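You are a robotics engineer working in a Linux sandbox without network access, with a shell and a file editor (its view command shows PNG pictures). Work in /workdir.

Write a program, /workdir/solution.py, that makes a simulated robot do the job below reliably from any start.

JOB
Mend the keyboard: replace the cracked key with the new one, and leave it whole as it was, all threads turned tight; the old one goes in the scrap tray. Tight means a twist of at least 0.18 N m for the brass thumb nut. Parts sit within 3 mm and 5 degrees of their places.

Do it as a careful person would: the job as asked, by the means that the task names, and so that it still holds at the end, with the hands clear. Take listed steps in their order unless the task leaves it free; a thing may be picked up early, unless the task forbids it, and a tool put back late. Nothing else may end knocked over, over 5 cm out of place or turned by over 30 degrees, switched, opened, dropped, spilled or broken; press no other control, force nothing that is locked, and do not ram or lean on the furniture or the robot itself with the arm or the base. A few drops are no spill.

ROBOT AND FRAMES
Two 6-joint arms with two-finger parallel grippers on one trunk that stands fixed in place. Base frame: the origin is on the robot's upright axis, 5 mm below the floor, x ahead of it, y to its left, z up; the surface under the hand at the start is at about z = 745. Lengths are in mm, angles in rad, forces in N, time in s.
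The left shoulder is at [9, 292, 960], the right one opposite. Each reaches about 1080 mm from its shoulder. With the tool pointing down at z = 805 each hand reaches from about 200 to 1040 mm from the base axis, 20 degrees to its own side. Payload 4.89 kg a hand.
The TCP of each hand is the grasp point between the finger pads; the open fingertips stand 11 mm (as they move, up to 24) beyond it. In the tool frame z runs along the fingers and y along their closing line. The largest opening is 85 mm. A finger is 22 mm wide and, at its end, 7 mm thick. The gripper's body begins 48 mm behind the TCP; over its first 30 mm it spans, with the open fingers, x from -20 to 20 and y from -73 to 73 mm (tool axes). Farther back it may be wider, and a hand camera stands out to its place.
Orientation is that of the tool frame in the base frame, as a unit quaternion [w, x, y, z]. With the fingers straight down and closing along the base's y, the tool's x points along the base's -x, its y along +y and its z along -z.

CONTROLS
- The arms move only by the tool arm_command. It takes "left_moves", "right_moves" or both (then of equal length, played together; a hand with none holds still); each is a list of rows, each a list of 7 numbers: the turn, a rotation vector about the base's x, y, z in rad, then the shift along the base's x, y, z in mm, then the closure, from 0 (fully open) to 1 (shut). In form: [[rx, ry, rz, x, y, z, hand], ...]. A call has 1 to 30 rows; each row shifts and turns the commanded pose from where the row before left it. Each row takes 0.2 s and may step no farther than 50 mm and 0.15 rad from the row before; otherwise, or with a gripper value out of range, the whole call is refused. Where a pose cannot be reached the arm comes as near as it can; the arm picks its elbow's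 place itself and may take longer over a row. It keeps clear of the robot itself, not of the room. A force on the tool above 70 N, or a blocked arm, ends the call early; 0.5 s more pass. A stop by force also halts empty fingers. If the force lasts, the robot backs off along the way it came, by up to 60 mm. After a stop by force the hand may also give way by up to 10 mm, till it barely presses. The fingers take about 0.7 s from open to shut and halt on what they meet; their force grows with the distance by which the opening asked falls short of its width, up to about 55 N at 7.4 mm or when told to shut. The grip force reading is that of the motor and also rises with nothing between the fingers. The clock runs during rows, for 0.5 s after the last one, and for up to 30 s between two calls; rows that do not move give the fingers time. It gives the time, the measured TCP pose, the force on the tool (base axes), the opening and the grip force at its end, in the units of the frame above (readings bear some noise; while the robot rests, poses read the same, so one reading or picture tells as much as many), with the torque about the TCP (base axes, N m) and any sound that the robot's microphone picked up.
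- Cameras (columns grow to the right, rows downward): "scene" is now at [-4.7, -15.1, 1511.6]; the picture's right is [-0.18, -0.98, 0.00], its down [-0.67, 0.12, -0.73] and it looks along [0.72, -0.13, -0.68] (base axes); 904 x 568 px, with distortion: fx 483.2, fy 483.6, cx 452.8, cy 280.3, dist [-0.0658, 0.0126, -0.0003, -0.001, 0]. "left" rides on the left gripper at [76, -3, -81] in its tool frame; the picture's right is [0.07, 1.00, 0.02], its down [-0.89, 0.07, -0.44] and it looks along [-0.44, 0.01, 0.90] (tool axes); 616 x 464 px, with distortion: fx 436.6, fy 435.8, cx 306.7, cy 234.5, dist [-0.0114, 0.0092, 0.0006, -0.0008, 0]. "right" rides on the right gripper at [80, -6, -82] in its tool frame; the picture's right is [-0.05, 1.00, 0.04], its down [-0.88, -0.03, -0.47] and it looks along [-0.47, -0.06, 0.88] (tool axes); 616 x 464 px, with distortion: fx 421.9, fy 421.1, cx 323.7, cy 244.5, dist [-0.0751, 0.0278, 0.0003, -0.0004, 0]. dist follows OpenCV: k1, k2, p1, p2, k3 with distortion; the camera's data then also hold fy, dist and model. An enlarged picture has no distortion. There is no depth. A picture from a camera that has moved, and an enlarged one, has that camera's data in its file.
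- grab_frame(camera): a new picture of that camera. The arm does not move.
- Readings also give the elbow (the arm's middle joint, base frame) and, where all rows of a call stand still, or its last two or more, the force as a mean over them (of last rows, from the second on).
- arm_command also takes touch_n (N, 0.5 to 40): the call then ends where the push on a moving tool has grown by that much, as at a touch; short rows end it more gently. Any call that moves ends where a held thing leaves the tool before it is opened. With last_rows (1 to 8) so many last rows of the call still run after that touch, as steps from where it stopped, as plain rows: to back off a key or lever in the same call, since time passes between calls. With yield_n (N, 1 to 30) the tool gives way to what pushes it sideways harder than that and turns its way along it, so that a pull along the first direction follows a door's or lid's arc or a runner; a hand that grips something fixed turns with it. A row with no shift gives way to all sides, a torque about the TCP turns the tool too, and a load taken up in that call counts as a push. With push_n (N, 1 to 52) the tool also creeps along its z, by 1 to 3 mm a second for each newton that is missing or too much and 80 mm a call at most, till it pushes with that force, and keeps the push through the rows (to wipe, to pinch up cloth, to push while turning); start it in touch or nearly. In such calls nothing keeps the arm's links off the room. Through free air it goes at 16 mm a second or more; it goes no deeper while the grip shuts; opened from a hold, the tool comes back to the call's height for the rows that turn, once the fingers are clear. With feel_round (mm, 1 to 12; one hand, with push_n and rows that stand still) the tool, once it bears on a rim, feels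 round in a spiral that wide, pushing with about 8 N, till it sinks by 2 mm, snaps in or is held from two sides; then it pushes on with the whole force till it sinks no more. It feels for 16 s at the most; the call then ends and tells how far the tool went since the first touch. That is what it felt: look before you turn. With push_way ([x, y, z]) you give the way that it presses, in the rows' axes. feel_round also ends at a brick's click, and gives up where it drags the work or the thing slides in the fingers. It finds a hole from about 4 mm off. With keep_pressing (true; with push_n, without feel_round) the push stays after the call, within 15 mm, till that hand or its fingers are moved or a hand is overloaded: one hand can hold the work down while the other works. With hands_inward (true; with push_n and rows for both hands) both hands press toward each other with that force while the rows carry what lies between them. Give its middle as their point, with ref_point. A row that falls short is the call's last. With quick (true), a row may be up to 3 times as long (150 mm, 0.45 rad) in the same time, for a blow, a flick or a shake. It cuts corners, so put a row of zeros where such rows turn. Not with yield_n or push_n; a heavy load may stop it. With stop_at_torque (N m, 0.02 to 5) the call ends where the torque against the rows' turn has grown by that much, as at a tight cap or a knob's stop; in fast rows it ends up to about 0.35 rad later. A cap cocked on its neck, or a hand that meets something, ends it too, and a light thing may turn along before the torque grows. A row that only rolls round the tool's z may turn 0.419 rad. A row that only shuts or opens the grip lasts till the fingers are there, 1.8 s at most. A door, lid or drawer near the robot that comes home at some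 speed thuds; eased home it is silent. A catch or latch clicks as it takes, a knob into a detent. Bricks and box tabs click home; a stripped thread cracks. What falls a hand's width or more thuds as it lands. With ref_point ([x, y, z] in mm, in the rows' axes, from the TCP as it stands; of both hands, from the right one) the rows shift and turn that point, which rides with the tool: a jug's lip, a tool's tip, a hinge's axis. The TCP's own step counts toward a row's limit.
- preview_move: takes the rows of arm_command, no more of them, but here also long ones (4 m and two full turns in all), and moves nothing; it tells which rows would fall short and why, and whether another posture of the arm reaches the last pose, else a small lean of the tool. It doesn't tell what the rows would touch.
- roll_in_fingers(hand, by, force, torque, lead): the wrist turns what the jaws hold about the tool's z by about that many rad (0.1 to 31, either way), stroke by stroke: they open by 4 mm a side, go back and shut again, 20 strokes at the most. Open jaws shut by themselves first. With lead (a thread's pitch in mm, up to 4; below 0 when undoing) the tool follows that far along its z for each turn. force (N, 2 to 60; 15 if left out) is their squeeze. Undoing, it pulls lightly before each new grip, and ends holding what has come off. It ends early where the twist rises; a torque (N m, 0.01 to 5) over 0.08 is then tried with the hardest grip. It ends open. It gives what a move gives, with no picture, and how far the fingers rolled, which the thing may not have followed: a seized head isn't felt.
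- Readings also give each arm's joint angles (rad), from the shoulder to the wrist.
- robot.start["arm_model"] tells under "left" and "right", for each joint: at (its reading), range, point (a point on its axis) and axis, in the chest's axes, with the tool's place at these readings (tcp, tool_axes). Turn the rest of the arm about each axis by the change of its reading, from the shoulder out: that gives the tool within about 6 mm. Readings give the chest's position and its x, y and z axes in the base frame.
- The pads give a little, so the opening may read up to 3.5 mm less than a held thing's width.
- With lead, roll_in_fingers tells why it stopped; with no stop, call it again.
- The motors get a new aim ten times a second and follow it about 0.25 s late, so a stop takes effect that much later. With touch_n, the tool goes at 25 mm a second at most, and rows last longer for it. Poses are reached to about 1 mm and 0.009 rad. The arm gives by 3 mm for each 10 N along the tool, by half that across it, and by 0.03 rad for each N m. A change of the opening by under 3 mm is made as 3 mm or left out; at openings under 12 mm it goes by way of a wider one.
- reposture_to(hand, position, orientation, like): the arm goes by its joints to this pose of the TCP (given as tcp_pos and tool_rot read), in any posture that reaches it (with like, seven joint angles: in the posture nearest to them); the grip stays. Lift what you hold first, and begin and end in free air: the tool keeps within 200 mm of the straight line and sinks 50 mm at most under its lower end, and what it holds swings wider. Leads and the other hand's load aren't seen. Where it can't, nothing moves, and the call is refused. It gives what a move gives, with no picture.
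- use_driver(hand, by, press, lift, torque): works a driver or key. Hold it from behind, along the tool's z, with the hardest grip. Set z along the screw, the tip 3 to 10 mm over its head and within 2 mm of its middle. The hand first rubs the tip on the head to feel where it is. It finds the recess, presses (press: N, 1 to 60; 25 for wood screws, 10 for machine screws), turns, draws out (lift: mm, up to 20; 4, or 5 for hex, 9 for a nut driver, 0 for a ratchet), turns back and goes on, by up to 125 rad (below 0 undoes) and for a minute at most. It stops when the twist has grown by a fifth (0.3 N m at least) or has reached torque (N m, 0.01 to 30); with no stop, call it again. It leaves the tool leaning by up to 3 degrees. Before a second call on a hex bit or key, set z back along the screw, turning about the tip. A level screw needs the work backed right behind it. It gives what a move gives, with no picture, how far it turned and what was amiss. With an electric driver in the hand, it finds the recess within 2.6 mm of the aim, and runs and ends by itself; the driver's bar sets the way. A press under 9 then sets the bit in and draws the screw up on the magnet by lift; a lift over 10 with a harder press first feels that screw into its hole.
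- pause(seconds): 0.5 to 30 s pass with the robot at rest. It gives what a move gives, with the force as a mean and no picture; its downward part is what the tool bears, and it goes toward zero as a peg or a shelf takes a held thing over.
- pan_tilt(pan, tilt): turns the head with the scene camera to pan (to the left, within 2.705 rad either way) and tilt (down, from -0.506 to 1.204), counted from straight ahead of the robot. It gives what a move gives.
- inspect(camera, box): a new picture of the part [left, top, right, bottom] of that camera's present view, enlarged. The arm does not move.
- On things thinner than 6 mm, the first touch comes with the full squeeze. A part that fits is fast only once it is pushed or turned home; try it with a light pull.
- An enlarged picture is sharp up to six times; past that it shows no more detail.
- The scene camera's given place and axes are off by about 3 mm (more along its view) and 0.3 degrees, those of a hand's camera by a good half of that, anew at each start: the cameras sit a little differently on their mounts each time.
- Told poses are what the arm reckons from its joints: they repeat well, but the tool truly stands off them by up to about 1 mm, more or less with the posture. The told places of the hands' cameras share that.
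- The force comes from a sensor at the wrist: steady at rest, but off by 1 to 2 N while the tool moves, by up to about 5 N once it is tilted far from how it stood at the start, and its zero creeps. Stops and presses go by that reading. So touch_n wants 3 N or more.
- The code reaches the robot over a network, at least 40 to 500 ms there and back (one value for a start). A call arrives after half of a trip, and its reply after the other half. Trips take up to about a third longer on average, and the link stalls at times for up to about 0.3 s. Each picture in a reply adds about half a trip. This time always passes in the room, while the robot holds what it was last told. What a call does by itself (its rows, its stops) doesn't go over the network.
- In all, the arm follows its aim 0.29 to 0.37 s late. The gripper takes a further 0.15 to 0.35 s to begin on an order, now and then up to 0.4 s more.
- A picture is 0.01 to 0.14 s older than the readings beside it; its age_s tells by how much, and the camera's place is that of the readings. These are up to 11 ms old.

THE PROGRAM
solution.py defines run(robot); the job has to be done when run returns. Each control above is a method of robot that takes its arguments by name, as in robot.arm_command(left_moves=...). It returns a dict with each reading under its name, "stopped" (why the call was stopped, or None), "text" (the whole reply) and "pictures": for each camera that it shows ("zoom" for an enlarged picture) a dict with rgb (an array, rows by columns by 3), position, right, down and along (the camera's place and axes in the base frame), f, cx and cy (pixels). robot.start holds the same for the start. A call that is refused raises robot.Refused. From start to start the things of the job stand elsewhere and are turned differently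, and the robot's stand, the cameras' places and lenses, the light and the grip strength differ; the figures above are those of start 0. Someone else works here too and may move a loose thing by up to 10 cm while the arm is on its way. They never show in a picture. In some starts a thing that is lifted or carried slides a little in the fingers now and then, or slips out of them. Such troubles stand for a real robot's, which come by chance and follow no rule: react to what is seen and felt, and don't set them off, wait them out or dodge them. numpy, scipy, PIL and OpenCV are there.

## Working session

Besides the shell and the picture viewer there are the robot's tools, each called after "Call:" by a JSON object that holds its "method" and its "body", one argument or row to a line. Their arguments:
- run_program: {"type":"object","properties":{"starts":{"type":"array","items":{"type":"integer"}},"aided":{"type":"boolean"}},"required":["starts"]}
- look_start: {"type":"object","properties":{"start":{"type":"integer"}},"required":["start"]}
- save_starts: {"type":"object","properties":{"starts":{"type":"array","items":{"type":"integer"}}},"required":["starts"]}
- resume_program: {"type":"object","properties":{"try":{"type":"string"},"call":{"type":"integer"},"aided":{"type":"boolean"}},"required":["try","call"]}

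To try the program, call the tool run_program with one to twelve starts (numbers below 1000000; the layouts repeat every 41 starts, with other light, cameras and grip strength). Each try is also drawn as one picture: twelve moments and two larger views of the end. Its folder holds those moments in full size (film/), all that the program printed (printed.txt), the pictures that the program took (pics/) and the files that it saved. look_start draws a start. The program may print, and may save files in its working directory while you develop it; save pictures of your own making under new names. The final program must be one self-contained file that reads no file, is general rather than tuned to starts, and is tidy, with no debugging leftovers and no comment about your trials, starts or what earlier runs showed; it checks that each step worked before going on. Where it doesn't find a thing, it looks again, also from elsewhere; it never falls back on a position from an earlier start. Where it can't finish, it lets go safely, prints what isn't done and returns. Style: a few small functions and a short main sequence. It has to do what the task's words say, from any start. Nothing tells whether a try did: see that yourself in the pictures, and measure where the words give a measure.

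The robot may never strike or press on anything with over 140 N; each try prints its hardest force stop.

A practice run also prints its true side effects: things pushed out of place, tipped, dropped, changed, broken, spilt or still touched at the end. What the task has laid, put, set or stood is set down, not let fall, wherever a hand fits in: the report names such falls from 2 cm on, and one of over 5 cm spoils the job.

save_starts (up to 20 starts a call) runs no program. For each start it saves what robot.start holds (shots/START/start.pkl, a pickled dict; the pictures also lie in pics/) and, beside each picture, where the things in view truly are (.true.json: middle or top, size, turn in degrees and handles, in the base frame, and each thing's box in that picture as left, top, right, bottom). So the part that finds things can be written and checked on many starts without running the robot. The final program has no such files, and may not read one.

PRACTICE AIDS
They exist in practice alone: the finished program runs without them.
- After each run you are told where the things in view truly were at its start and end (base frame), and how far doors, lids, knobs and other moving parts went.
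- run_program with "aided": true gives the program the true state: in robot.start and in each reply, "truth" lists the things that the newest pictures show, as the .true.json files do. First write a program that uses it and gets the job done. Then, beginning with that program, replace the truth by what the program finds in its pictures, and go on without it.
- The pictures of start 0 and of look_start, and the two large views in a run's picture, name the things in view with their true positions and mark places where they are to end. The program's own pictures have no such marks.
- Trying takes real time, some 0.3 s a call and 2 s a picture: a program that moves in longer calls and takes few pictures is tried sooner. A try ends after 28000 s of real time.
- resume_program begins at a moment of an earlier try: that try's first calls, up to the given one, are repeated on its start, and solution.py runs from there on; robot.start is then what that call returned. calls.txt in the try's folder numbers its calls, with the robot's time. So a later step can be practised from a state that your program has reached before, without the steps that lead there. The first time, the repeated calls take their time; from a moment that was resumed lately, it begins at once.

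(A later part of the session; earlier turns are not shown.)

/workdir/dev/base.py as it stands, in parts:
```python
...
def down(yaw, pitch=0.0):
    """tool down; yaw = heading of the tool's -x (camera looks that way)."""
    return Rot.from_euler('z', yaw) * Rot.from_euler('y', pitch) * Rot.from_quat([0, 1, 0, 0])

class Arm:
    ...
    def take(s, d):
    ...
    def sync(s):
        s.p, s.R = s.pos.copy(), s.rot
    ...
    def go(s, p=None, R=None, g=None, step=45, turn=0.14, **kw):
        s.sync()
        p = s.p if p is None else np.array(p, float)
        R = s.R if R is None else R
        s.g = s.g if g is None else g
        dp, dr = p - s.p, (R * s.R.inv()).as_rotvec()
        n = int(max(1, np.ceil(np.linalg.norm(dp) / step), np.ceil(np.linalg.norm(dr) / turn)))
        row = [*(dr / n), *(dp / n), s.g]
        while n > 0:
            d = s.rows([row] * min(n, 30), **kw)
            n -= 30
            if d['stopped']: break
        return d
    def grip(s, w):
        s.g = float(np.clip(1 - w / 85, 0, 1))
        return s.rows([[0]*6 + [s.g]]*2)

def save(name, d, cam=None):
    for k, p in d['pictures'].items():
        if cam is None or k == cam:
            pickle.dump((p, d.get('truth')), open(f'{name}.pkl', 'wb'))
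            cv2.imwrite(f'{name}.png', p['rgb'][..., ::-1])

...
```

View /tmp/a.png

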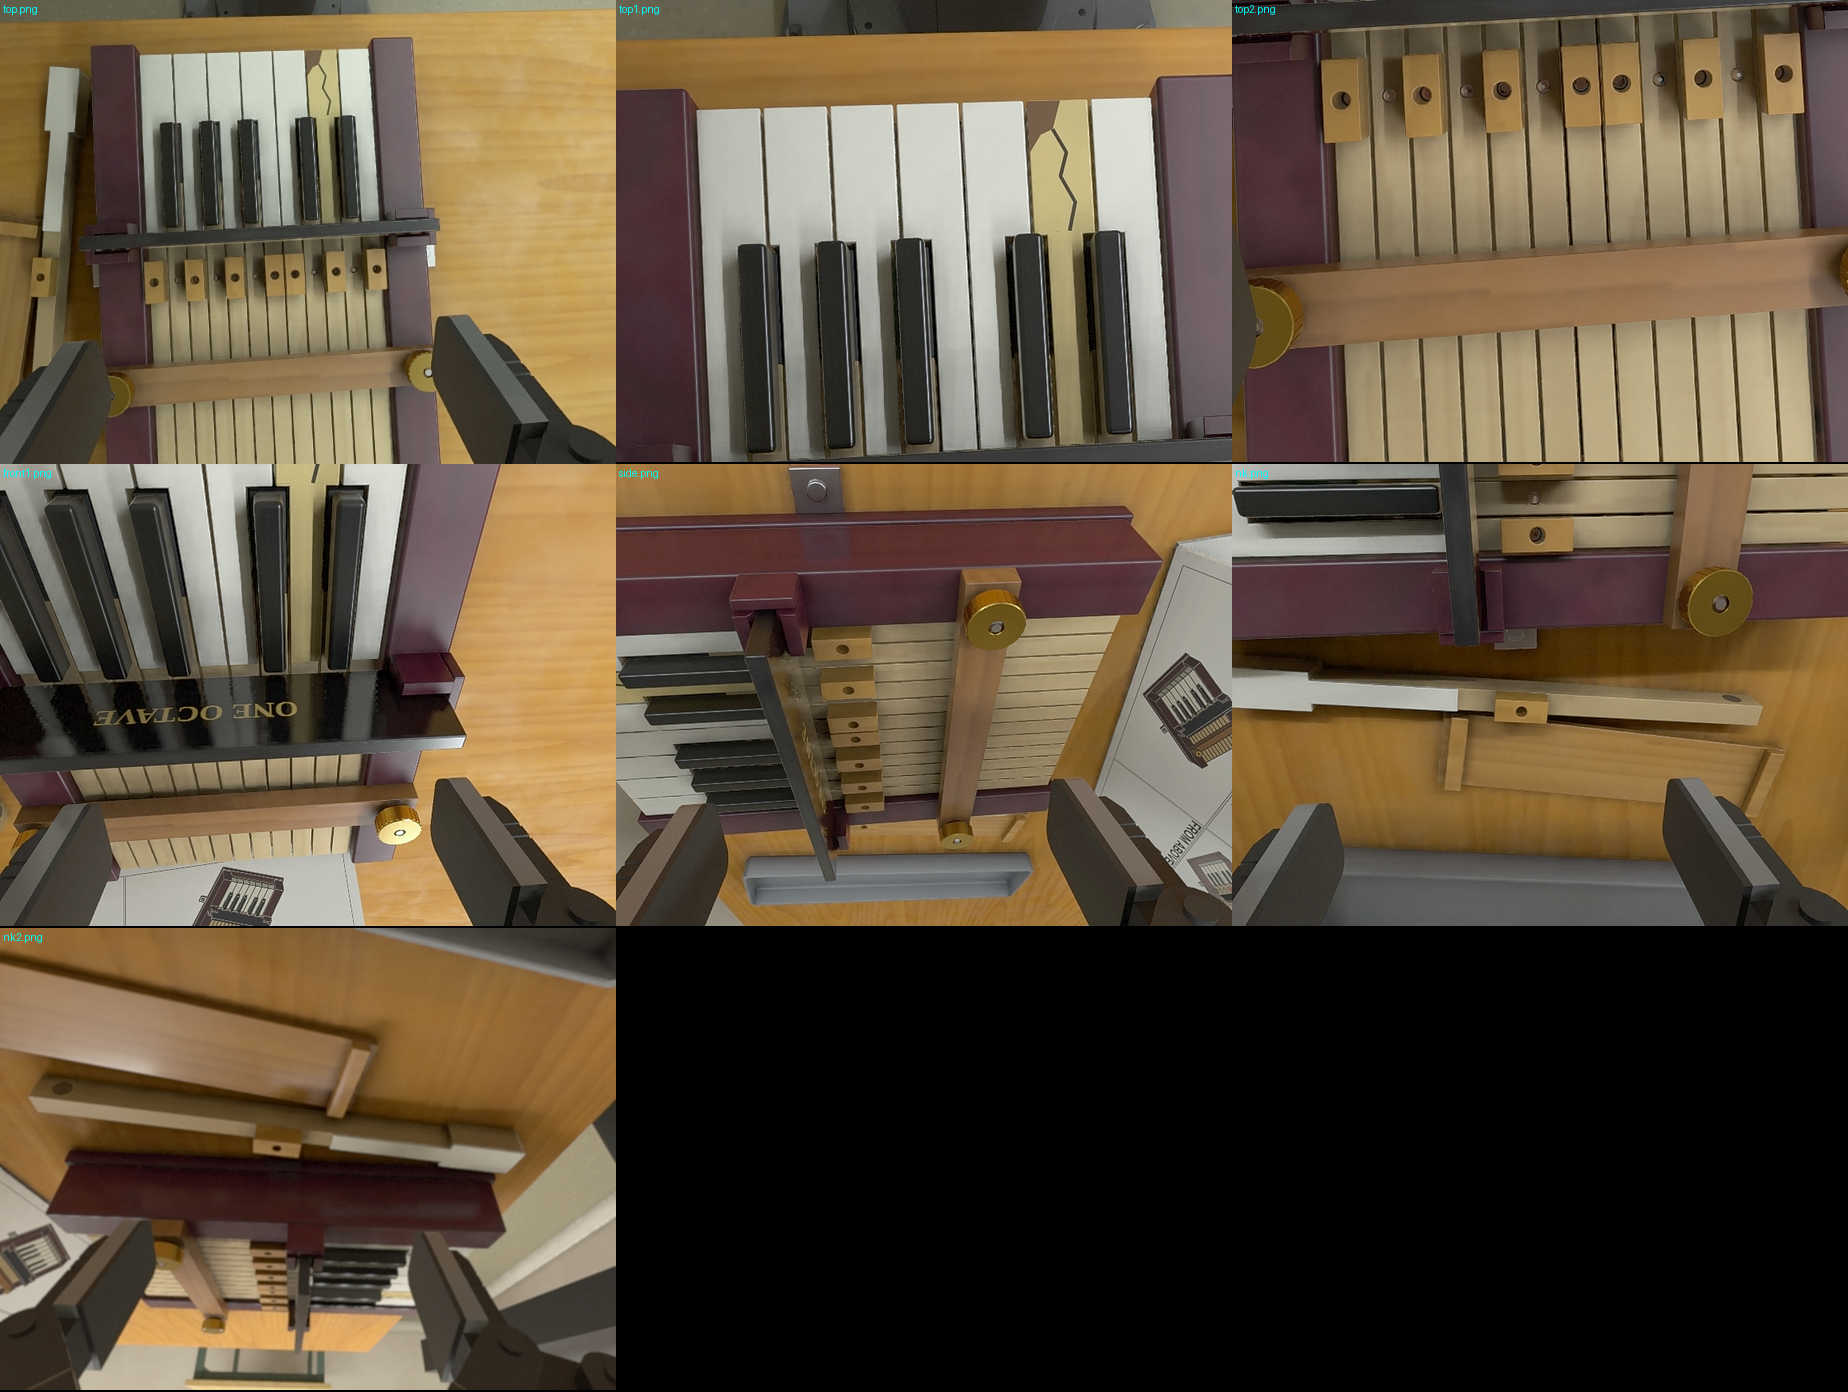

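View /tmp/b.png

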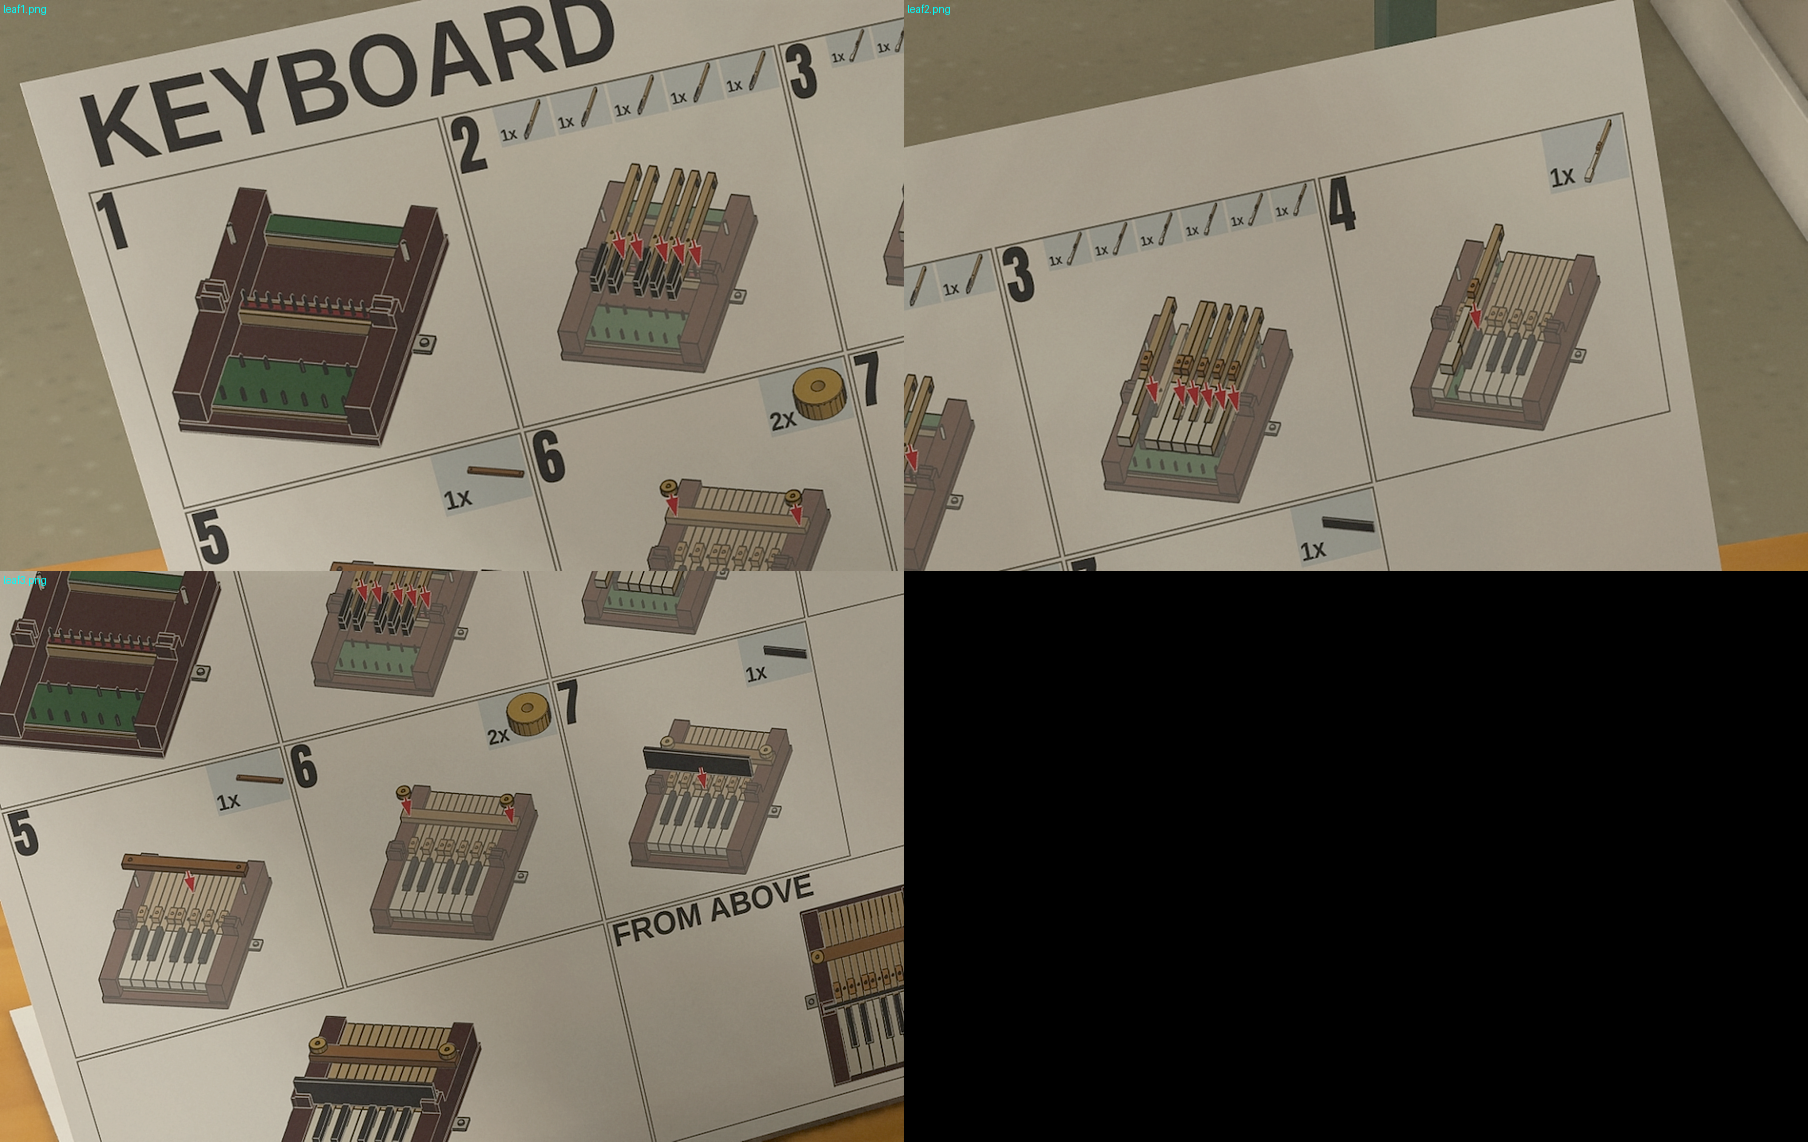

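```bash
cd /workdir && cat > dev/vis.py <<'E'
import numpy as np, cv2, pickle, json
def project(pic, P):
    d = np.asarray(P, float) - pic['position']
    z = d @ pic['along']; x = d @ pic['right'] / z; y = d @ pic['down'] / z
    k1,k2,p1,p2,k3 = pic.get('dist', np.zeros(5))
    r = x*x+y*y; g = 1+r*(k1+r*(k2+r*k3))
    return np.stack([pic['cx']+pic['f']*(x*g+2*p1*x*y+p2*(r+2*x*x)), pic['cy']+pic.get('fy',pic['f'])*(y*g+p1*(r+2*y*y)+2*p2*x*y)],-1)
def ortho(pic, o, a, b, ra, rb, res=0.25, grid=10, gamma=0.7):
    A,B = np.meshgrid(np.arange(ra[0],ra[1],res), np.arange(rb[1],rb[0],-res))
    P = np.array(o)+A[...,None]*np.array(a)+B[...,None]*np.array(b)
    m = project(pic,P).astype('f4')
    im = cv2.remap(pic['rgb'],m[...,0],m[...,1],cv2.INTER_CUBIC)
    im = (255*(im/255.)**gamma).astype('uint8')[...,::-1].copy()
    if grid:
        for x in range(int(np.ceil(ra[0]/grid))*grid,int(ra[1]),grid):
            cv2.putText(im,str(x),(int((x-ra[0])/res)-8,10),0,0.33,(255,255,0))
            for y in range(int(np.ceil(rb[0]/grid))*grid,int(rb[1]),grid):
                cv2.drawMarker(im,(int(round((x-ra[0])/res)),int(round((rb[1]-y)/res))),(255,200,0),0,4)
        for y in range(int(np.ceil(rb[0]/grid))*grid,int(rb[1]),grid):
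            cv2.putText(im,str(y),(0,int((rb[1]-y)/res)+3),0,0.33,(255,255,0))
    return im
def truth(s):
    d={}
    for c in ['scene','left','right']:
        for t in json.load(open(f'/workdir/shots/{s%41}/pics/000_{c}.true.json'))['things']:
            d[t['name']+(str(t['centre'][1]) if 'nut' in t['name'] else '')]=t
    return d
E
cat > /tmp/g.py <<'E'
import sys; sys.path.insert(0,'dev')
from vis import *
acc={}
for s in range(20):
    d=truth(s); sc=d['c piano key']['size'][1]/300
    n=[np.array(t['centre']) for k,t in d.items() if 'nut' in k]
    y=np.radians(d['key stop rail']['yaw']); u=n[1]-n[0]; u[2]=0
    if u@[np.cos(y),np.sin(y),0]<0:u=-u
    sp=np.linalg.norm(u);u/=sp; v=np.cross([0,0,1],u)
    o=np.array(d['key stop rail']['centre']); 
    for k,t in d.items():
        q=np.array(t['centre'])-o
        r=[q@u/sc,q@v/sc,q[2]/sc,*(np.array(t['size'])/sc),*((np.array(t['foot_top_z'])-o[2])/sc)]
        if k=='new key': print(s,round(sc,3),round(sp/sc,1),np.round(r,1), (t['yaw']-np.degrees(y)+90)%360-90)
        acc.setdefault(t['name']+('+' if 'nut' in k and r[0]>0 else ''),[]).append(r)
np.set_printoptions(suppress=True)
for k in acc: print(k,np.round(np.mean(acc[k],0),2),np.round(np.std(acc[k],0),1))
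pic,_=pickle.load(open('runs/002_start5/top.pkl','rb'))
y=np.radians(-77.3);sc=308/300;u=np.array([np.cos(y),np.sin(y),0])*sc;v=np.cross([0,0,1],u)
cv2.imwrite('/tmp/a.png',np.hstack([ortho(pic,[653.4,98,z],u,v,(-125,125),(-240,50),0.3) for z in (799.5,790)]))
E
python3 /tmp/g.py
```

```text
0 1.043 198.7 [151.3 -32.4 -45.   22.  300.   29.7 -59.4 -29.7] 3.0
1 0.973 199.5 [ 173.7 -162.6  -33.9   22.6  300.    29.8  -54.5  -13.4] 169.0
2 1.077 199.3 [169.3 -70.  -45.5  22.3 300.   29.7 -60.4 -29.7] 182.0
3 1.083 199.8 [179.9 -34.9 -36.9  22.2 300.   29.5 -60.  -13.8] 12.0
4 1.01 199.2 [ 211.9 -124.   -33.7   21.8  300.    29.7  -48.5  -18.8] -12.0
5 1.027 199.7 [163.1 -82.6 -44.8  22.4 300.   30.2 -59.4 -29.2] -7.0
6 0.94 199.0 [ 170.1 -125.5  -44.7   22.3  300.    29.8  -59.6  -29.8] 1.0
7 0.96 199.4 [193.9  -5.  -36.5  21.9 300.   30.2 -60.4 -13.5] -10.999999999999986
8 0.96 199.0 [168.7  33.1 -33.3  21.9 300.   30.2 -47.9 -18.8] 171.0
9 1.087 199.9 [179.8  56.3 -33.1  22.1 300.   29.4 -47.9 -18.4] 179.0
10 0.973 198.4 [230.2 -82.1 -32.9  22.6 300.   29.8 -47.3 -17.5] -2.0
11 1.003 199.2 [ 203.8 -100.7  -36.9   21.9  300.    29.9  -58.8  -15. ] -2.0
12 0.943 199.3 [ 235.2 -106.7  -32.9   22.3  300.    29.7  -47.7  -18. ] 173.0
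13 0.993 199.0 [196.4 -91.8 -32.2  22.1 300.   30.2 -47.3 -17.1] 186.0
14 0.997 198.7 [205.  -95.  -32.1  22.1 300.   30.1 -47.2 -18.1] 192.0
15 1.067 199.0 [175.5 -30.6 -32.8  22.5 300.   30.  -47.8 -17.8] 182.0
16 1.063 199.6 [146.5 -78.2 -43.3  22.6 300.   30.1 -61.1 -25.4] 179.0
17 0.947 198.2 [201.5 -86.8 -32.7  22.2 300.   29.6 -48.6 -18. ] 156.0
18 1.017 199.0 [169.6 -44.  -32.5  22.6 300.   29.5 -47.2 -17.7] -9.0
19 1.01 200.1 [190.   49.9 -32.7  21.8 300.   29.7 -47.5 -17.8] -3.0
c piano key [-70.31 -75.38 -14.97  22.21 300.    29.84 -29.9    0.  ] [0.4 0.4 0.5 0.3 0.  0.2 0.5 0. ]
c sharp piano key [-60.91 -49.72 -14.52  12.89 248.94  30.88 -29.9    0.99] [0.4 0.3 0.4 0.3 0.4 0.3 0.5 0. ]
new key [185.78 -60.68 -36.42  22.21 300.    29.84 -52.92 -19.87] [23.3 57.8  5.   0.3  0.   0.2  5.9  5.5]
d sharp piano key [-32.74 -49.82 -14.52  12.89 248.94  30.88 -29.9    0.99] [0.4 0.4 0.4 0.3 0.4 0.3 0.5 0. ]
e piano key [-23.52 -75.57 -14.97  22.21 300.    29.84 -29.9    0.  ] [0.4 0.4 0.5 0.3 0.  0.2 0.5 0. ]
f piano key [ -0.16 -75.38 -14.97  22.21 300.    29.84 -29.9    0.  ] [0.3 0.5 0.5 0.3 0.  0.2 0.5 0. ]
f sharp piano key [  8.27 -49.88 -14.52  12.15 248.94  30.88 -29.9    0.99] [0.3 0.3 0.4 0.3 0.4 0.3 0.5 0. ]
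g piano key [ 23.19 -75.46 -14.97  22.21 300.    29.84 -29.9    0.  ] [0.4 0.5 0.5 0.3 0.  0.2 0.5 0. ]
g sharp piano key [ 34.96 -49.75 -14.52  12.15 248.94  30.88 -29.9    0.99] [0.4 0.3 0.4 0.3 0.4 0.3 0.5 0. ]
a piano key [ 46.76 -75.4  -14.97  22.21 300.    29.84 -29.9    0.  ] [0.4 0.4 0.5 0.3 0.  0.2 0.5 0. ]
a sharp piano key [ 61.62 -49.82 -14.52  12.15 248.94  30.88 -29.9    0.99] [0.2 0.5 0.4 0.3 0.4 0.3 0.5 0. ]
b piano key [ 70.03 -75.55 -14.97  22.21 300.    29.84 -29.9    0.  ] [0.4 0.4 0.5 0.3 0.  0.2 0.5 0. ]
key stop rail [  0.     0.     0.   224.9   23.94  11.89  -6.05   5.75] [0.  0.  0.  0.3 0.3 0.3 0.4 0.3]
name board [ -0.15 -93.6   16.26 213.1    8.08  44.86  -6.05  38.81] [0.4 0.3 0.5 0.4 0.3 0.3 0.4 0.4]
brass thumb nut [-99.7   -0.04  12.94  24.04  24.04  13.93   5.75  19.83] [0.4 0.4 0.3 0.3 0.3 0.2 0.3 0.4]
brass thumb nut+ [99.51 -0.04 12.94 24.04 24.04 13.93  5.75 19.83] [0.4 0.4 0.3 0.3 0.3 0.2 0.3 0.4]
```

View /tmp/a.png

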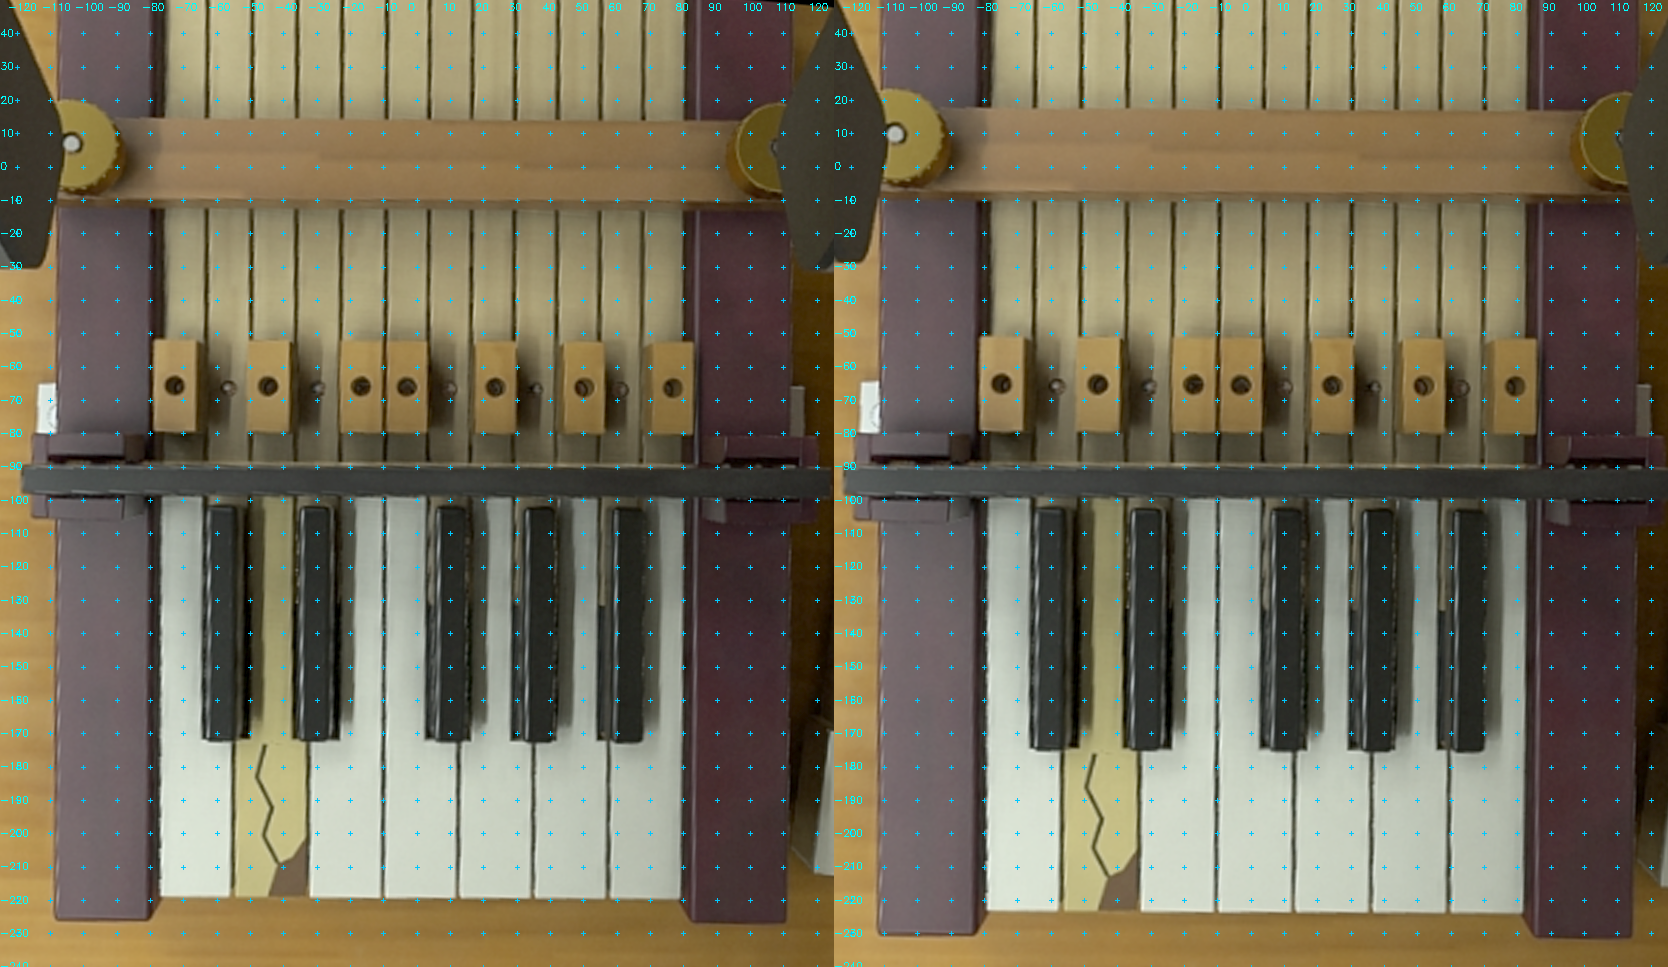

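```bash
cd /workdir && cat dev/base.py - > solution.py <<'E'

def full(robot, name, side='left', box=(0,0,616,464)):
    save(name, robot.inspect(camera=side, box=list(box)))
def tr(robot, *names):
    d = robot.grab_frame(camera='scene')
    for t in d['truth']:
        if any(n in t['name'] for n in names): print('     TRUE', t)
def short(d):
    print({k:v for k,v in d.items() if k not in ('text','truth','pictures') and not k.startswith(('right','chest','head'))})
def run(robot):
    y=np.radians(-77.3);sc=308/300;u=np.array([np.cos(y),np.sin(y),0]);v=np.cross([0,0,1],u);z=np.array([0,0,1.])
    o=np.array([653.4,98,799.3])
    K=lambda a,b,c:o+sc*(a*u+b*v+c*z)
    L = Arm(robot, 'left')
    # finger reach against the table
    L.go(K(-250,-100,0), down(y))
    for w in (85,50,33,20,0):
        L.grip(w); L.go(K(-250,-100,-25)); L.go(K(-250,-100,-55), step=1, touch_n=4); 
        d=robot.pause(seconds=0.5); print('TOUCH', w, d['left_tcp_pos'], d['left_ft_force'], d['left_gripper_width'])
        L.go(K(-250,-100,-25))
    L.go(K(-250,-100,120))
    L.go(K(0,-93.6,100), down(y)); L.grip(30)
    L.go(K(0,-93.6,14)+24*z); full(robot,'b0')
    L.grip(0); full(robot,'b1')
    L.go(L.pos+30*z, step=5);L.go(L.pos+40*z); full(robot,'b2')
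    L.go(K(-300,-170,100)); L.go(K(-300,-170,-28)+24*z); L.go(L.pos-20*z, step=2, touch_n=4)
    L.grip(40); L.go(L.pos+150*z); tr(robot,'name')
    L.go(K(-99.6,0,100), down(y+np.pi/2)); L.go(K(-99.6,0,8)+24*z); full(robot,'n0')
    d=L.take(robot.roll_in_fingers(hand='left', by=-6.3, force=30, torque=0.6, lead=-1.0)); short(d); print(d['text']); tr(robot,'nut')
    for i in range(3):
        d=L.take(robot.roll_in_fingers(hand='left', by=-12.6, force=15, lead=-1.0)); short(d); tr(robot,'nut'); full(robot,f'n{i+1}')
        if L.width<27: break
E
```

```text
(no output)
```

Call:
{"method": "run_program", "body": {
  "starts": [5],
  "aided": true
}}

```text
start 5: the program ran to its end; ended at 270 s after 56 calls; force stops 0; side effects: wk nut0 is still touched; picture: runs/003_start5/film.png
truly, at the start (base frame, mm): c piano key middle [562.0, 151.0, 784.0], turned -77.0 degrees; c sharp piano key middle [590.0, 148.0, 785.0], turned -77.0 degrees; new key middle [607.0, -84.0, 753.0], turned -84.0 degrees; d sharp piano key middle [596.0, 120.0, 785.0], turned -77.0 degrees; e piano key middle [572.0, 104.0, 784.0], turned -77.0 degrees; f piano key middle [578.0, 81.0, 784.0], turned -77.0 degrees; f sharp piano key middle [605.0, 78.0, 785.0], turned -77.0 degrees; g piano key middle [583.0, 58.0, 784.0], turned -77.0 degrees; g sharp piano key middle [611.0, 52.0, 785.0], turned -77.0 degrees; a piano key middle [588.0, 34.0, 784.0], turned -77.0 degrees; a sharp piano key middle [617.0, 25.0, 785.0], turned -77.0 degrees; b piano key middle [593.0, 11.0, 784.0], turned -77.0 degrees; key stop rail middle [653.0, 98.0, 799.0], turned -77.0 degrees; name board middle [559.0, 77.0, 816.0], turned -77.0 degrees; brass thumb nut middle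 [631.0, 198.0, 813.0], turned -77.0 degrees; brass thumb nut middle [676.0, -2.0, 813.0], turned -77.0 degrees
truly, at the end (base frame, mm): c piano key middle [562.0, 151.0, 784.0], turned -77.0 degrees; c sharp piano key middle [590.0, 148.0, 785.0], turned -77.0 degrees; new key middle [607.0, -84.0, 753.0], turned -84.0 degrees; d sharp piano key middle [596.0, 120.0, 785.0], turned -77.0 degrees; e piano key middle [572.0, 104.0, 784.0], turned -77.0 degrees; f piano key middle [578.0, 81.0, 784.0], turned -77.0 degrees; f sharp piano key middle [605.0, 78.0, 785.0], turned -77.0 degrees; g piano key middle [583.0, 58.0, 784.0], turned -77.0 degrees; g sharp piano key middle [611.0, 52.0, 785.0], turned -77.0 degrees; a piano key middle [588.0, 34.0, 784.0], turned -77.0 degrees; a sharp piano key middle [617.0, 25.0, 785.0], turned -77.0 degrees; b piano key middle [593.0, 11.0, 784.0], turned -77.0 degrees; key stop rail middle [653.0, 98.0, 799.0], turned -77.0 degrees; name board middle [415.0, 360.0, 761.0], turned -78.0 degrees; brass thumb nut middle [631.0, 198.0, 823.0], turned -132.0 degrees; brass thumb nut middle [676.0, -2.0, 813.0], turned -77.0 degrees
e': [631.0, 198.0, 814.0], 'size': [25.0, 25.0, 14.0], 'yaw': -77.0, 'tilt': 0, 'foot_top_z': [806.0, 821.0]}
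     TRUE {'name': 'brass thumb nut', 'centre': [676.0, -2.0, 813.0], 'size': [25.0, 25.0, 14.0], 'yaw': -77.0, 'tilt': 0, 'foot_top_z': [805.0, 820.0]}
{'stopped': None, 'time': 178.1, 'left_tcp_pos': [630.9, 198.0, 834.6], 'left_tool_rot': [-0.005, -0.137, 0.991, -0.005], 'left_ft_force': [-0.6, -0.3, 0.1], 'left_mean force': [-0.28, -0.23, -0.11], 'left_moment': [0.03, -0.09, 0.01], 'left_gripper_width': 37.6, 'left_gripper_force': 0.0, 'left_joint angles': [0.145, 0.496, 0.0, 1.789, 2.279, 1.559, 0.419], 'left_elbow': [258.9, 384.0, 1333.9], 'fingers rolled': -12.601, 'strokes': 6}
     TRUE {'name': 'brass thumb nut', 'centre': [631.0, 198.0, 816.0], 'size': [25.0, 25.0, 14.0], 'yaw': -75.0, 'tilt': 0, 'foot_top_z': [809.0, 823.0]}
     TRUE {'name': 'brass thumb nut', 'centre': [676.0, -2.0, 813.0], 'size': [25.0, 25.0, 14.0], 'yaw': -77.0, 'tilt': 0, 'foot_top_z': [805.0, 820.0]}
{'stopped': None, 'time': 246.2, 'left_tcp_pos': [630.6, 198.0, 837.1], 'left_tool_rot': [-0.001, -0.158, 0.987, -0.007], 'left_ft_force': [-0.2, 0.0, 0.2], 'left_mean force': [-0.17, -0.19, 0.16], 'left_moment': [0.01, -0.01, 0.01], 'left_gripper_width': 37.6, 'left_gripper_force': 0.0, 'left_joint angles': [0.145, 0.489, 0.0, 1.796, 2.286, 1.557, 0.464], 'left_elbow': [255.9, 384.1, 1335.1], 'fingers rolled': -12.601, 'strokes': 6}
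     TRUE {'name': 'brass thumb nut', 'centre': [631.0, 198.0, 818.0], 'size': [25.0, 25.0, 14.0], 'yaw': -72.0, 'tilt': 0, 'foot_top_z': [811.0, 825.0]}
     TRUE {'name': 'brass thumb nut', 'centre': [676.0, -2.0, 813.0], 'size': [25.0, 25.0, 14.0], 'yaw': -77.0, 'tilt': 0, 'foot_top_z': [805.0, 820.0]}
{'stopped': 'it has come off its thread and is still held', 'time': 269.2, 'left_tcp_pos': [630.4, 198.3, 842.7], 'left_tool_rot': [0.002, 0.934, -0.356, 0.006], 'left_ft_force': [0.0, 0.2, -0.4], 'left_moment': [-0.03, -0.01, 0.01], 'left_gripper_width': 24.7, 'left_gripper_force': 44.2, 'left_joint angles': [0.147, 0.478, 0.0, 1.798, 2.286, 1.564, 2.56], 'left_elbow': [252.0, 384.1, 1337.1], 'fingers rolled': -5.236, 'strokes': 3}
     TRUE {'name': 'brass thumb nut', 'centre': [631.0, 198.0, 823.0], 'size': [25.0, 25.0, 14.0], 'yaw': -132.0, 'tilt': 1, 'foot_top_z': [816.0, 831.0]}
     TRUE {'name': 'brass thumb nut', 'centre': [676.0, -2.0, 813.0], 'size': [25.0, 25.0, 14.0], 'yaw': -77.0, 'tilt': 0, 'foot_top_z': [805.0, 820.0]}
```

```bash
cd /workdir; cat runs/003*/printed.txt | cut -c1-900; tail -22 runs/003*/calls.txt
```

```text
   left t 2.7 [496.  325.7 800. ] F [0.8 0.6 0.6] M [-0.08  0.11  0.01] w 85.1 0.0 None {}
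   left t 3.8 [496.2 326.1 799.8] F [0.7 0.6 0.7] M [-0.07  0.09  0.02] w 85.1 0.1 None {}
   left t 4.8 [496.8 325.8 772.9] F [-0.1  0.3  0.1] M [-0.05 -0.02  0.01] w 85.1 0.1 None {}
   left t 10.7 [497.  325.9 749.1] F [-0.1 -0.2  0.8] M [ 0.01 -0.01  0.01] w 85.1 0.1 stopped in row 27 (left hand): the force on the tool changed by as much as was asked; the commanded pose now lies on the row's line, as far along as the tool got {}
TOUCH 85 [497.0, 325.9, 749.1] [-0.4, 0.3, 0.5] 85.1
   left t 12.7 [497.1 325.9 773.3] F [ 0.1  0.  -0.1] M [0.01 0.02 0.  ] w 85.1 0.1 None {}
   left t 14.2 [496.9 325.8 773.5] F [0.1 0.1 0. ] M [-0.01  0.02 -0.01] w 50.5 0.0 None {}
   left t 15.1 [496.9 325.8 773.5] F [-0.2  0.   0. ] M [ 0.   -0.03  0.  ] w 50.5 0.1 None {}
   left t 19.2 [496.6 325.7 759.1] F [ 0.2 -0.1  1.1] M [0.   0.01 0.03] w 50.5 0.1 stopped in row 17 (left hand): the force on the tool changed by as much as was asked; the commanded pose now lies on the row's line, as far along as the tool got {}
TOUCH 50 [496.6, 325.7, 759.1] [0.2, 0.2, 1.0] 50.5
   left t 21.2 [496.6 325.6 774.2] F [ 0.1 -0.2 -0.4] M [ 0.02  0.02 -0.01] w 50.5 0.0 None {}
   left t 22.7 [496.6 325.5 774.1] F [-0.2 -0.2 -0.7] M [ 0.03 -0.02  0.  ] w 33.1 0.1 None {}
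   left t 23.6 [496.6 325.7 772.9] F [0.1 0.1 0.1] M [-0.01  0.02  0.01] w 33.1 0.0 None {}
   left t 27.2 [497.1 325.5 761.4] F [ 0.6 -0.9  0.7] M [0.1  0.09 0.02] w 33.1 0.1 stopped in row 15 (left hand): the force on the tool changed by as much as was asked; the commanded pose now lies on the row's line, as far along as the tool got {}
TOUCH 33 [497.1, 325.5, 761.4] [0.5, -0.8, 0.5] 33.1
   left t 29.2 [497.  325.5 773.7] F [-0.2  1.  -1.1] M [-0.15 -0.01  0.  ] w 33.1 0.0 None {}
   left t 30.7 [497.  325.5 773.7] F [-0.3  1.4 -1.2] M [-0.21 -0.03  0.01] w 20.5 0.0 None {}
   left t 31.6 [496.7 326.8 773.7] F [-0.5  0.4 -1.2] M [-0.07 -0.07  0.01] w 20.5 0.1 None {}
   left t 34.9 [497.  326.5 762.5] F [0.1 0.  0.8] M [0.   0.01 0.02] w 20.5 0.0 stopped in row 13 (left hand): the force on the tool changed by as much as was asked; the commanded pose now lies on the row's line, as far along as the tool got {}
TOUCH 20 [497.0, 326.5, 762.5] [0.4, -0.3, 0.6] 20.5
   left t 36.9 [496.1 325.6 773.3] F [ 0.6  0.8 -0.6] M [-0.11  0.08  0.01] w 20.5 0.1 None {}
   left t 38.4 [496.1 325.6 773.4] F [ 0.2  0.5 -0.2] M [-0.07  0.03 -0.01] w 0.0 31.8 None {}
   left t 39.3 [497.4 325.6 773.3] F [-0.7  0.4 -0.1] M [-0.06 -0.09 -0.01] w 0.0 31.7 None {}
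   left t 42.9 [496.9 326.1 761.7] F [ 0.1 -0.3  1.4] M [ 0.01 -0.03  0.02] w 0.0 31.5 stopped in row 15 (left hand): the force on the tool changed by as much as was asked; the commanded pose now lies on the row's line, as far along as the tool got {}
TOUCH 0 [496.9, 326.1, 761.7] [0.1, 0.0, 1.1] 0.0
   left t 44.9 [496.9 325.8 773.4] F [-0.2  0.1 -0.3] M [ 0.   -0.02  0.01] w 0.0 32.0 None {}
   left t 46.4 [496.7 325.9 923. ] F [0.6 0.4 0.1] M [-0.07  0.08  0.  ] w 0.0 31.5 None {}
   left t 48.5 [559.1  76.4 901.6] F [-0.4  0.5 -0.2] M [-0.08 -0.05  0.01] w 0.0 32.0 None {}
   left t 50.2 [559.1  76.7 901.7] F [-0.3  0.6 -0.4] M [-0.09 -0.03  0.02] w 30.0 0.1 None {}
   left t 51.3 [560.4  77.3 837.5] F [-0.2  0.5  0. ] M [-0.08 -0.02  0.02] w 30.0 0.1 None {}
   left t 53.2 [560.1  76.9 837.9] F [-0.7  0.1 -0.4] M [-0.03  0.01  0.07] w 8.0 43.9 None {}
   left t 55.2 [561.   76.7 868. ] F [-0.2 -0.3 -1. ] M [ 0.03 -0.02 -0.01] w 8.0 44.1 None {}
   left t 56.2 [560.9  77.1 908. ] F [ 0.2  0.2 -0.5] M [-0.03  0.03  0.  ] w 8.0 44.1 None {}
   left t 58.6 [414.8 360.3 901.2] F [ 0.   0.3 -0.7] M [-0.04 -0.01  0.01] w 8.0 44.1 None {}
   left t 60.0 [415.5 360.  795.4] F [0.4 0.4 0.2] M [-0.05  0.07  0.02] w 8.0 43.3 None {}
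   left t 62.2 [415.6 360.2 782.5] F [0.  0.6 0.3] M [-0.09 -0.02  0.02] w 8.0 43.8 stopped in row 8 (left hand): the force on the tool changed by as much as was asked; the commanded pose now lies on the row's line, as far along as the tool got {}
   left t 63.9 [415.5 360.1 782.6] F [ 0.1  0.  -0.3] M [0.   0.02 0.03] w 39.9 0.1 None {}
   left t 65.6 [415.2 359.8 932.6] F [-0.1  0.4 -0.3] M [-0.06 -0.01  0.  ] w 39.9 0.0 None {}
     TRUE {'name': 'name board', 'centre': [415.0, 360.0, 761.0], 'size': [219.0, 8.0, 46.0], 'yaw': -78.0, 'tilt': 0, 'foot_top_z': [738.0, 784.0]}
   left t 69.0 [631.7 197.4 901.1] F [-0.2  0.9  0.2] M [-0.14 -0.04  0.02] w 39.9 0.0 None {}
   left t 70.1 [630.7 198.4 832.1] F [-0.1 -0.7  1.3] M [ 0.09 -0.01  0.03] w 39.9 0.1 None {}
{'stopped': None, 'time': 109.5, 'left_tcp_pos': [630.7, 197.9, 833.1], 'left_tool_rot': [-0.006, -0.116, 0.993, -0.003], 'left_ft_force': [-0.3, 0.5, -0.2], 'left_mean force': [-0.25, 0.45, -0.18], 'left_moment': [-0.08, -0.04, 0.02], 'left_gripper_width': 37.6, 'left_gripper_force': 0.0, 'left_joint angles': [0.147, 0.499, 0.0, 1.787, 2.276, 1.562, 0.38], 'left_elbow': [260.2, 382.8, 1333.1], 'fingers rolled': -6.301, 'strokes': 4}
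time: 109.5
left_tcp_pos: [630.7, 197.9, 833.1]
left_tool_rot: [-0.006, -0.116, 0.993, -0.003]
left_ft_force: [-0.3, 0.5, -0.2]
left_mean force: [-0.25, 0.45, -0.18]
left_moment: [-0.08, -0.04, 0.02]
left_gripper_width: 37.6
left_gripper_force: 0.0
left_joint angles: [0.147, 0.499, 0.0, 1.787, 2.276, 1.562, 0.38]
left_elbow: [260.2, 382.8, 1333.1]
right_tcp_pos: [585.6, -256.3, 1100.3]
right_tool_rot: [0.002, -0.003, 1.0, -0.001]
right_ft_force: [-0.1, -0.1, -0.4]
right_mean force: [-0.1, 0.2, -0.2]
right_moment: [0.02, 0.01, 0.01]
right_gripper_width: 85.1
right_gripper_force: 0.0
right_joint angles: [0.058, 0.103, 0.0, 1.573, 1.677, 1.573, 0.052]
right_elbow: [103.1, -411.0, 1382.9]
chest position: [0.2, -0.0, 960.0]
chest axes: [[1.0, 0.0, 0.0], [0.0, 1.0, 0.0], [0.0, 0.0, 1.0]]
head pan, tilt: [-0.042, 0.894]
fingers rolled: -6.301
strokes: 4
     TRUE {'name': 'brass thumb nut', 'centre': [631.0, 198.0, 814.0], 'size': [25.0, 25.0, 14.0], 'yaw': -77.0, 'tilt': 0, 'foot_top_z': [806.0, 821.0]}
     TRUE {'name': 'brass thumb nut', 'centre': [676.0, -2.0, 813.0], 'size': [25.0, 25.0, 14.0], 'yaw': -77.0, 'tilt': 0, 'foot_top_z': [805.0, 820.0]}
{'stopped': None, 'time': 178.1, 'left_tcp_pos': [630.9, 198.0, 834.6], 'left_tool_rot': [-0.005, -0.137, 0.991, -0.005], 'left_ft_force': [-0.6, -0.3, 0.1], 'left_mean force': [-0.28, -0.23, -0.11], 'left_moment': [0.03, -0.09, 0.01], 'left_gripper_width': 37.6, 'left_gripper_force': 0.0, 'left_joint angles': [0.145, 0.496, 0.0, 1.789, 2.279, 1.559, 0.419], 'left_elbow': [258.9, 384.0, 1333.9], 'fingers rolled': -12.601, 'strokes': 6}
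     TRUE {'name': 'brass thumb nut', 'centre': [631.0, 198.0, 816.0], 'size': [25.0, 25.0, 14.0], 'yaw': -75.0, 'tilt': 0, 'foot_top_z': [809.0, 823.0]}
     TRUE {'name': 'brass thumb nut', 'centre': [676.0, -2.0, 813.0], 'size': [25.0, 25.0, 14.0], 'yaw': -77.0, 'tilt': 0, 'foot_top_z': [805.0, 820.0]}
{'stopped': None, 'time': 246.2, 'left_tcp_pos': [630.6, 198.0, 837.1], 'left_tool_rot': [-0.001, -0.158, 0.987, -0.007], 'left_ft_force': [-0.2, 0.0, 0.2], 'left_mean force': [-0.17, -0.19, 0.16], 'left_moment': [0.01, -0.01, 0.01], 'left_gripper_width': 37.6, 'left_gripper_force': 0.0, 'left_joint angles': [0.145, 0.489, 0.0, 1.796, 2.286, 1.557, 0.464], 'left_elbow': [255.9, 384.1, 1335.1], 'fingers rolled': -12.601, 'strokes': 6}
     TRUE {'name': 'brass thumb nut', 'centre': [631.0, 198.0, 818.0], 'size': [25.0, 25.0, 14.0], 'yaw': -72.0, 'tilt': 0, 'foot_top_z': [811.0, 825.0]}
     TRUE {'name': 'brass thumb nut', 'centre': [676.0, -2.0, 813.0], 'size': [25.0, 25.0, 14.0], 'yaw': -77.0, 'tilt': 0, 'foot_top_z': [805.0, 820.0]}
{'stopped': 'it has come off its thread and is still held', 'time': 269.2, 'left_tcp_pos': [630.4, 198.3, 842.7], 'left_tool_rot': [0.002, 0.934, -0.356, 0.006], 'left_ft_force': [0.0, 0.2, -0.4], 'left_moment': [-0.03, -0.01, 0.01], 'left_gripper_width': 24.7, 'left_gripper_force': 44.2, 'left_joint angles': [0.147, 0.478, 0.0, 1.798, 2.286, 1.564, 2.56], 'left_elbow': [252.0, 384.1, 1337.1], 'fingers rolled': -5.236, 'strokes': 3}
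     TRUE {'name': 'brass thumb nut', 'centre': [631.0, 198.0, 823.0], 'size': [25.0, 25.0, 14.0], 'yaw': -132.0, 'tilt': 1, 'foot_top_z': [816.0, 831.0]}
     TRUE {'name': 'brass thumb nut', 'centre': [676.0, -2.0, 813.0], 'size': [25.0, 25.0, 14.0], 'yaw': -77.0, 'tilt': 0, 'foot_top_z': [805.0, 820.0]}
35 56.2 s arm_command
36 56.2 s inspect
37 58.6 s arm_command
38 60.0 s arm_command
39 62.2 s arm_command
40 63.9 s arm_command
41 65.6 s arm_command
42 65.7 s grab_frame
43 69.0 s arm_command
44 70.1 s arm_command
45 70.2 s inspect
46 109.5 s roll_in_fingers
47 109.5 s grab_frame
48 178.1 s roll_in_fingers
49 178.2 s grab_frame
50 178.3 s inspect
51 246.2 s roll_in_fingers
52 246.3 s grab_frame
53 246.4 s inspect
54 269.2 s roll_in_fingers
55 269.3 s grab_frame
56 269.5 s inspect
```

```bash
cd /workdir && cat >> dev/base.py <<'E'
_f = open('log.txt','a')
def print(*a):
    _f.write(' '.join(map(str,a)).replace('the commanded pose now lies on the row\'s line, as far along as the tool got','').replace('the force on the tool changed by as much as was asked','touch')+'\n'); _f.flush()
def full(robot, name, side='left', box=(0,0,616,464)):
    save(name, robot.inspect(camera=side, box=list(box)))
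def tr(robot, *names):
    d = robot.grab_frame(camera='scene')
    for t in d['truth']:
        if any(n in t['name'] for n in names): print('     TRUE', t['name'], t['centre'], t['yaw'], t['tilt'], t['foot_top_z'])
def short(d):
    print({k:v for k,v in d.items() if k not in ('text','truth','pictures') and not k.startswith(('right','chest','head')) and 'joint' not in k and 'elbow' not in k})
y=np.radians(-77.3);sc=308/300;u=np.array([np.cos(y),np.sin(y),0]);v=np.cross([0,0,1],u);z=np.array([0,0,1.])
o=np.array([653.4,98,799.3])
K=lambda a,b,c:o+sc*(a*u+b*v+c*z)
E
python3 - <<'E'
s=open('/workdir/dev/base.py').read()
s=s.replace("""        s.sync()
        p = s.p if""","""        p = s.p if""").replace("""            if d['stopped']: break
""","""            if d['stopped']: break
        s.p, s.R = p, R
        if d['stopped']: s.sync()
        else: print('        err', np.round(s.pos-p,1), np.round((s.rot*R.inv()).as_rotvec(),3))
""")
open('/workdir/dev/base.py','w').write(s)
E
cat dev/base.py - > solution.py <<'E'
def run(robot):
    L = Arm(robot, 'left')
    L.go(L.pos+30*z, step=5); full(robot,'nut_held'); full(robot,'nut_held_z',box=(204,280,410,434))
    L.go(K(-170,0,60)+24*z, down(y+np.pi/2)); L.go(K(-170,0,-50)+24*z); L.go(L.pos-20*z, step=2, touch_n=4); L.grip(40); L.go(L.pos+150*z)
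    full(robot,'nut_table')
    L.go(K(99.6,0,100)); L.go(K(99.6,0,8)+24*z)
    d=L.take(robot.roll_in_fingers(hand='left', by=-31, force=30, torque=0.6, lead=-1.1)); short(d); tr(robot,'nut')
    for i in range(3):
        d=L.take(robot.roll_in_fingers(hand='left', by=-12.6, force=15, lead=-1.0)); short(d); tr(robot,'nut')
        if L.width<27: break
    L.sync(); L.g=1
    L.go(L.pos+40*z, step=5)
    L.go(K(-170,-70,70)+24*z, down(y+np.pi/2)); L.go(K(-170,-70,-50)+24*z); L.go(L.pos-20*z, step=2, touch_n=4); L.grip(45); L.go(L.pos+150*z)
    L.go(K(0,0,100), down(y)); full(robot,'rail0'); L.go(K(0,0,-6)+24*z); L.grip(0); full(robot,'rail1')
    L.go(L.pos+30*z, step=2);full(robot,'rail2'); L.go(L.pos+40*z); full(robot,'rail3')
    L.go(K(-350,-70,70)+24*z); L.go(K(-350,-70,-50)+24*z); L.go(L.pos-20*z, step=2, touch_n=4); L.grip(45); L.go(L.pos+150*z)
    L.go(K(-46.9,-65.5,100), down(y+np.pi/2)); L.grip(22); full(robot,'key0')
    L.go(K(-46.9,-65.5,5)+24.5*z); full(robot,'key1')
    L.go(K(-46.9,-65.5,-20)+24.5*z, step=1, touch_n=3); L.go(L.pos+1.5*z); L.grip(0); full(robot,'key2')
    for i in range(4):
        L.go(L.pos+8*z, step=1); tr(robot,'crack','c sharp','d sharp')
    full(robot,'key3'); save('key3s', robot.inspect(camera='scene', box=[290,190,540,400]))
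    L.go(L.pos+40*z); full(robot,'key4')
    L.go([625,-250,900], down(0)); full(robot,'tray'); save('trays', robot.grab_frame(camera='scene'))
E
```

```text
(no output)
```

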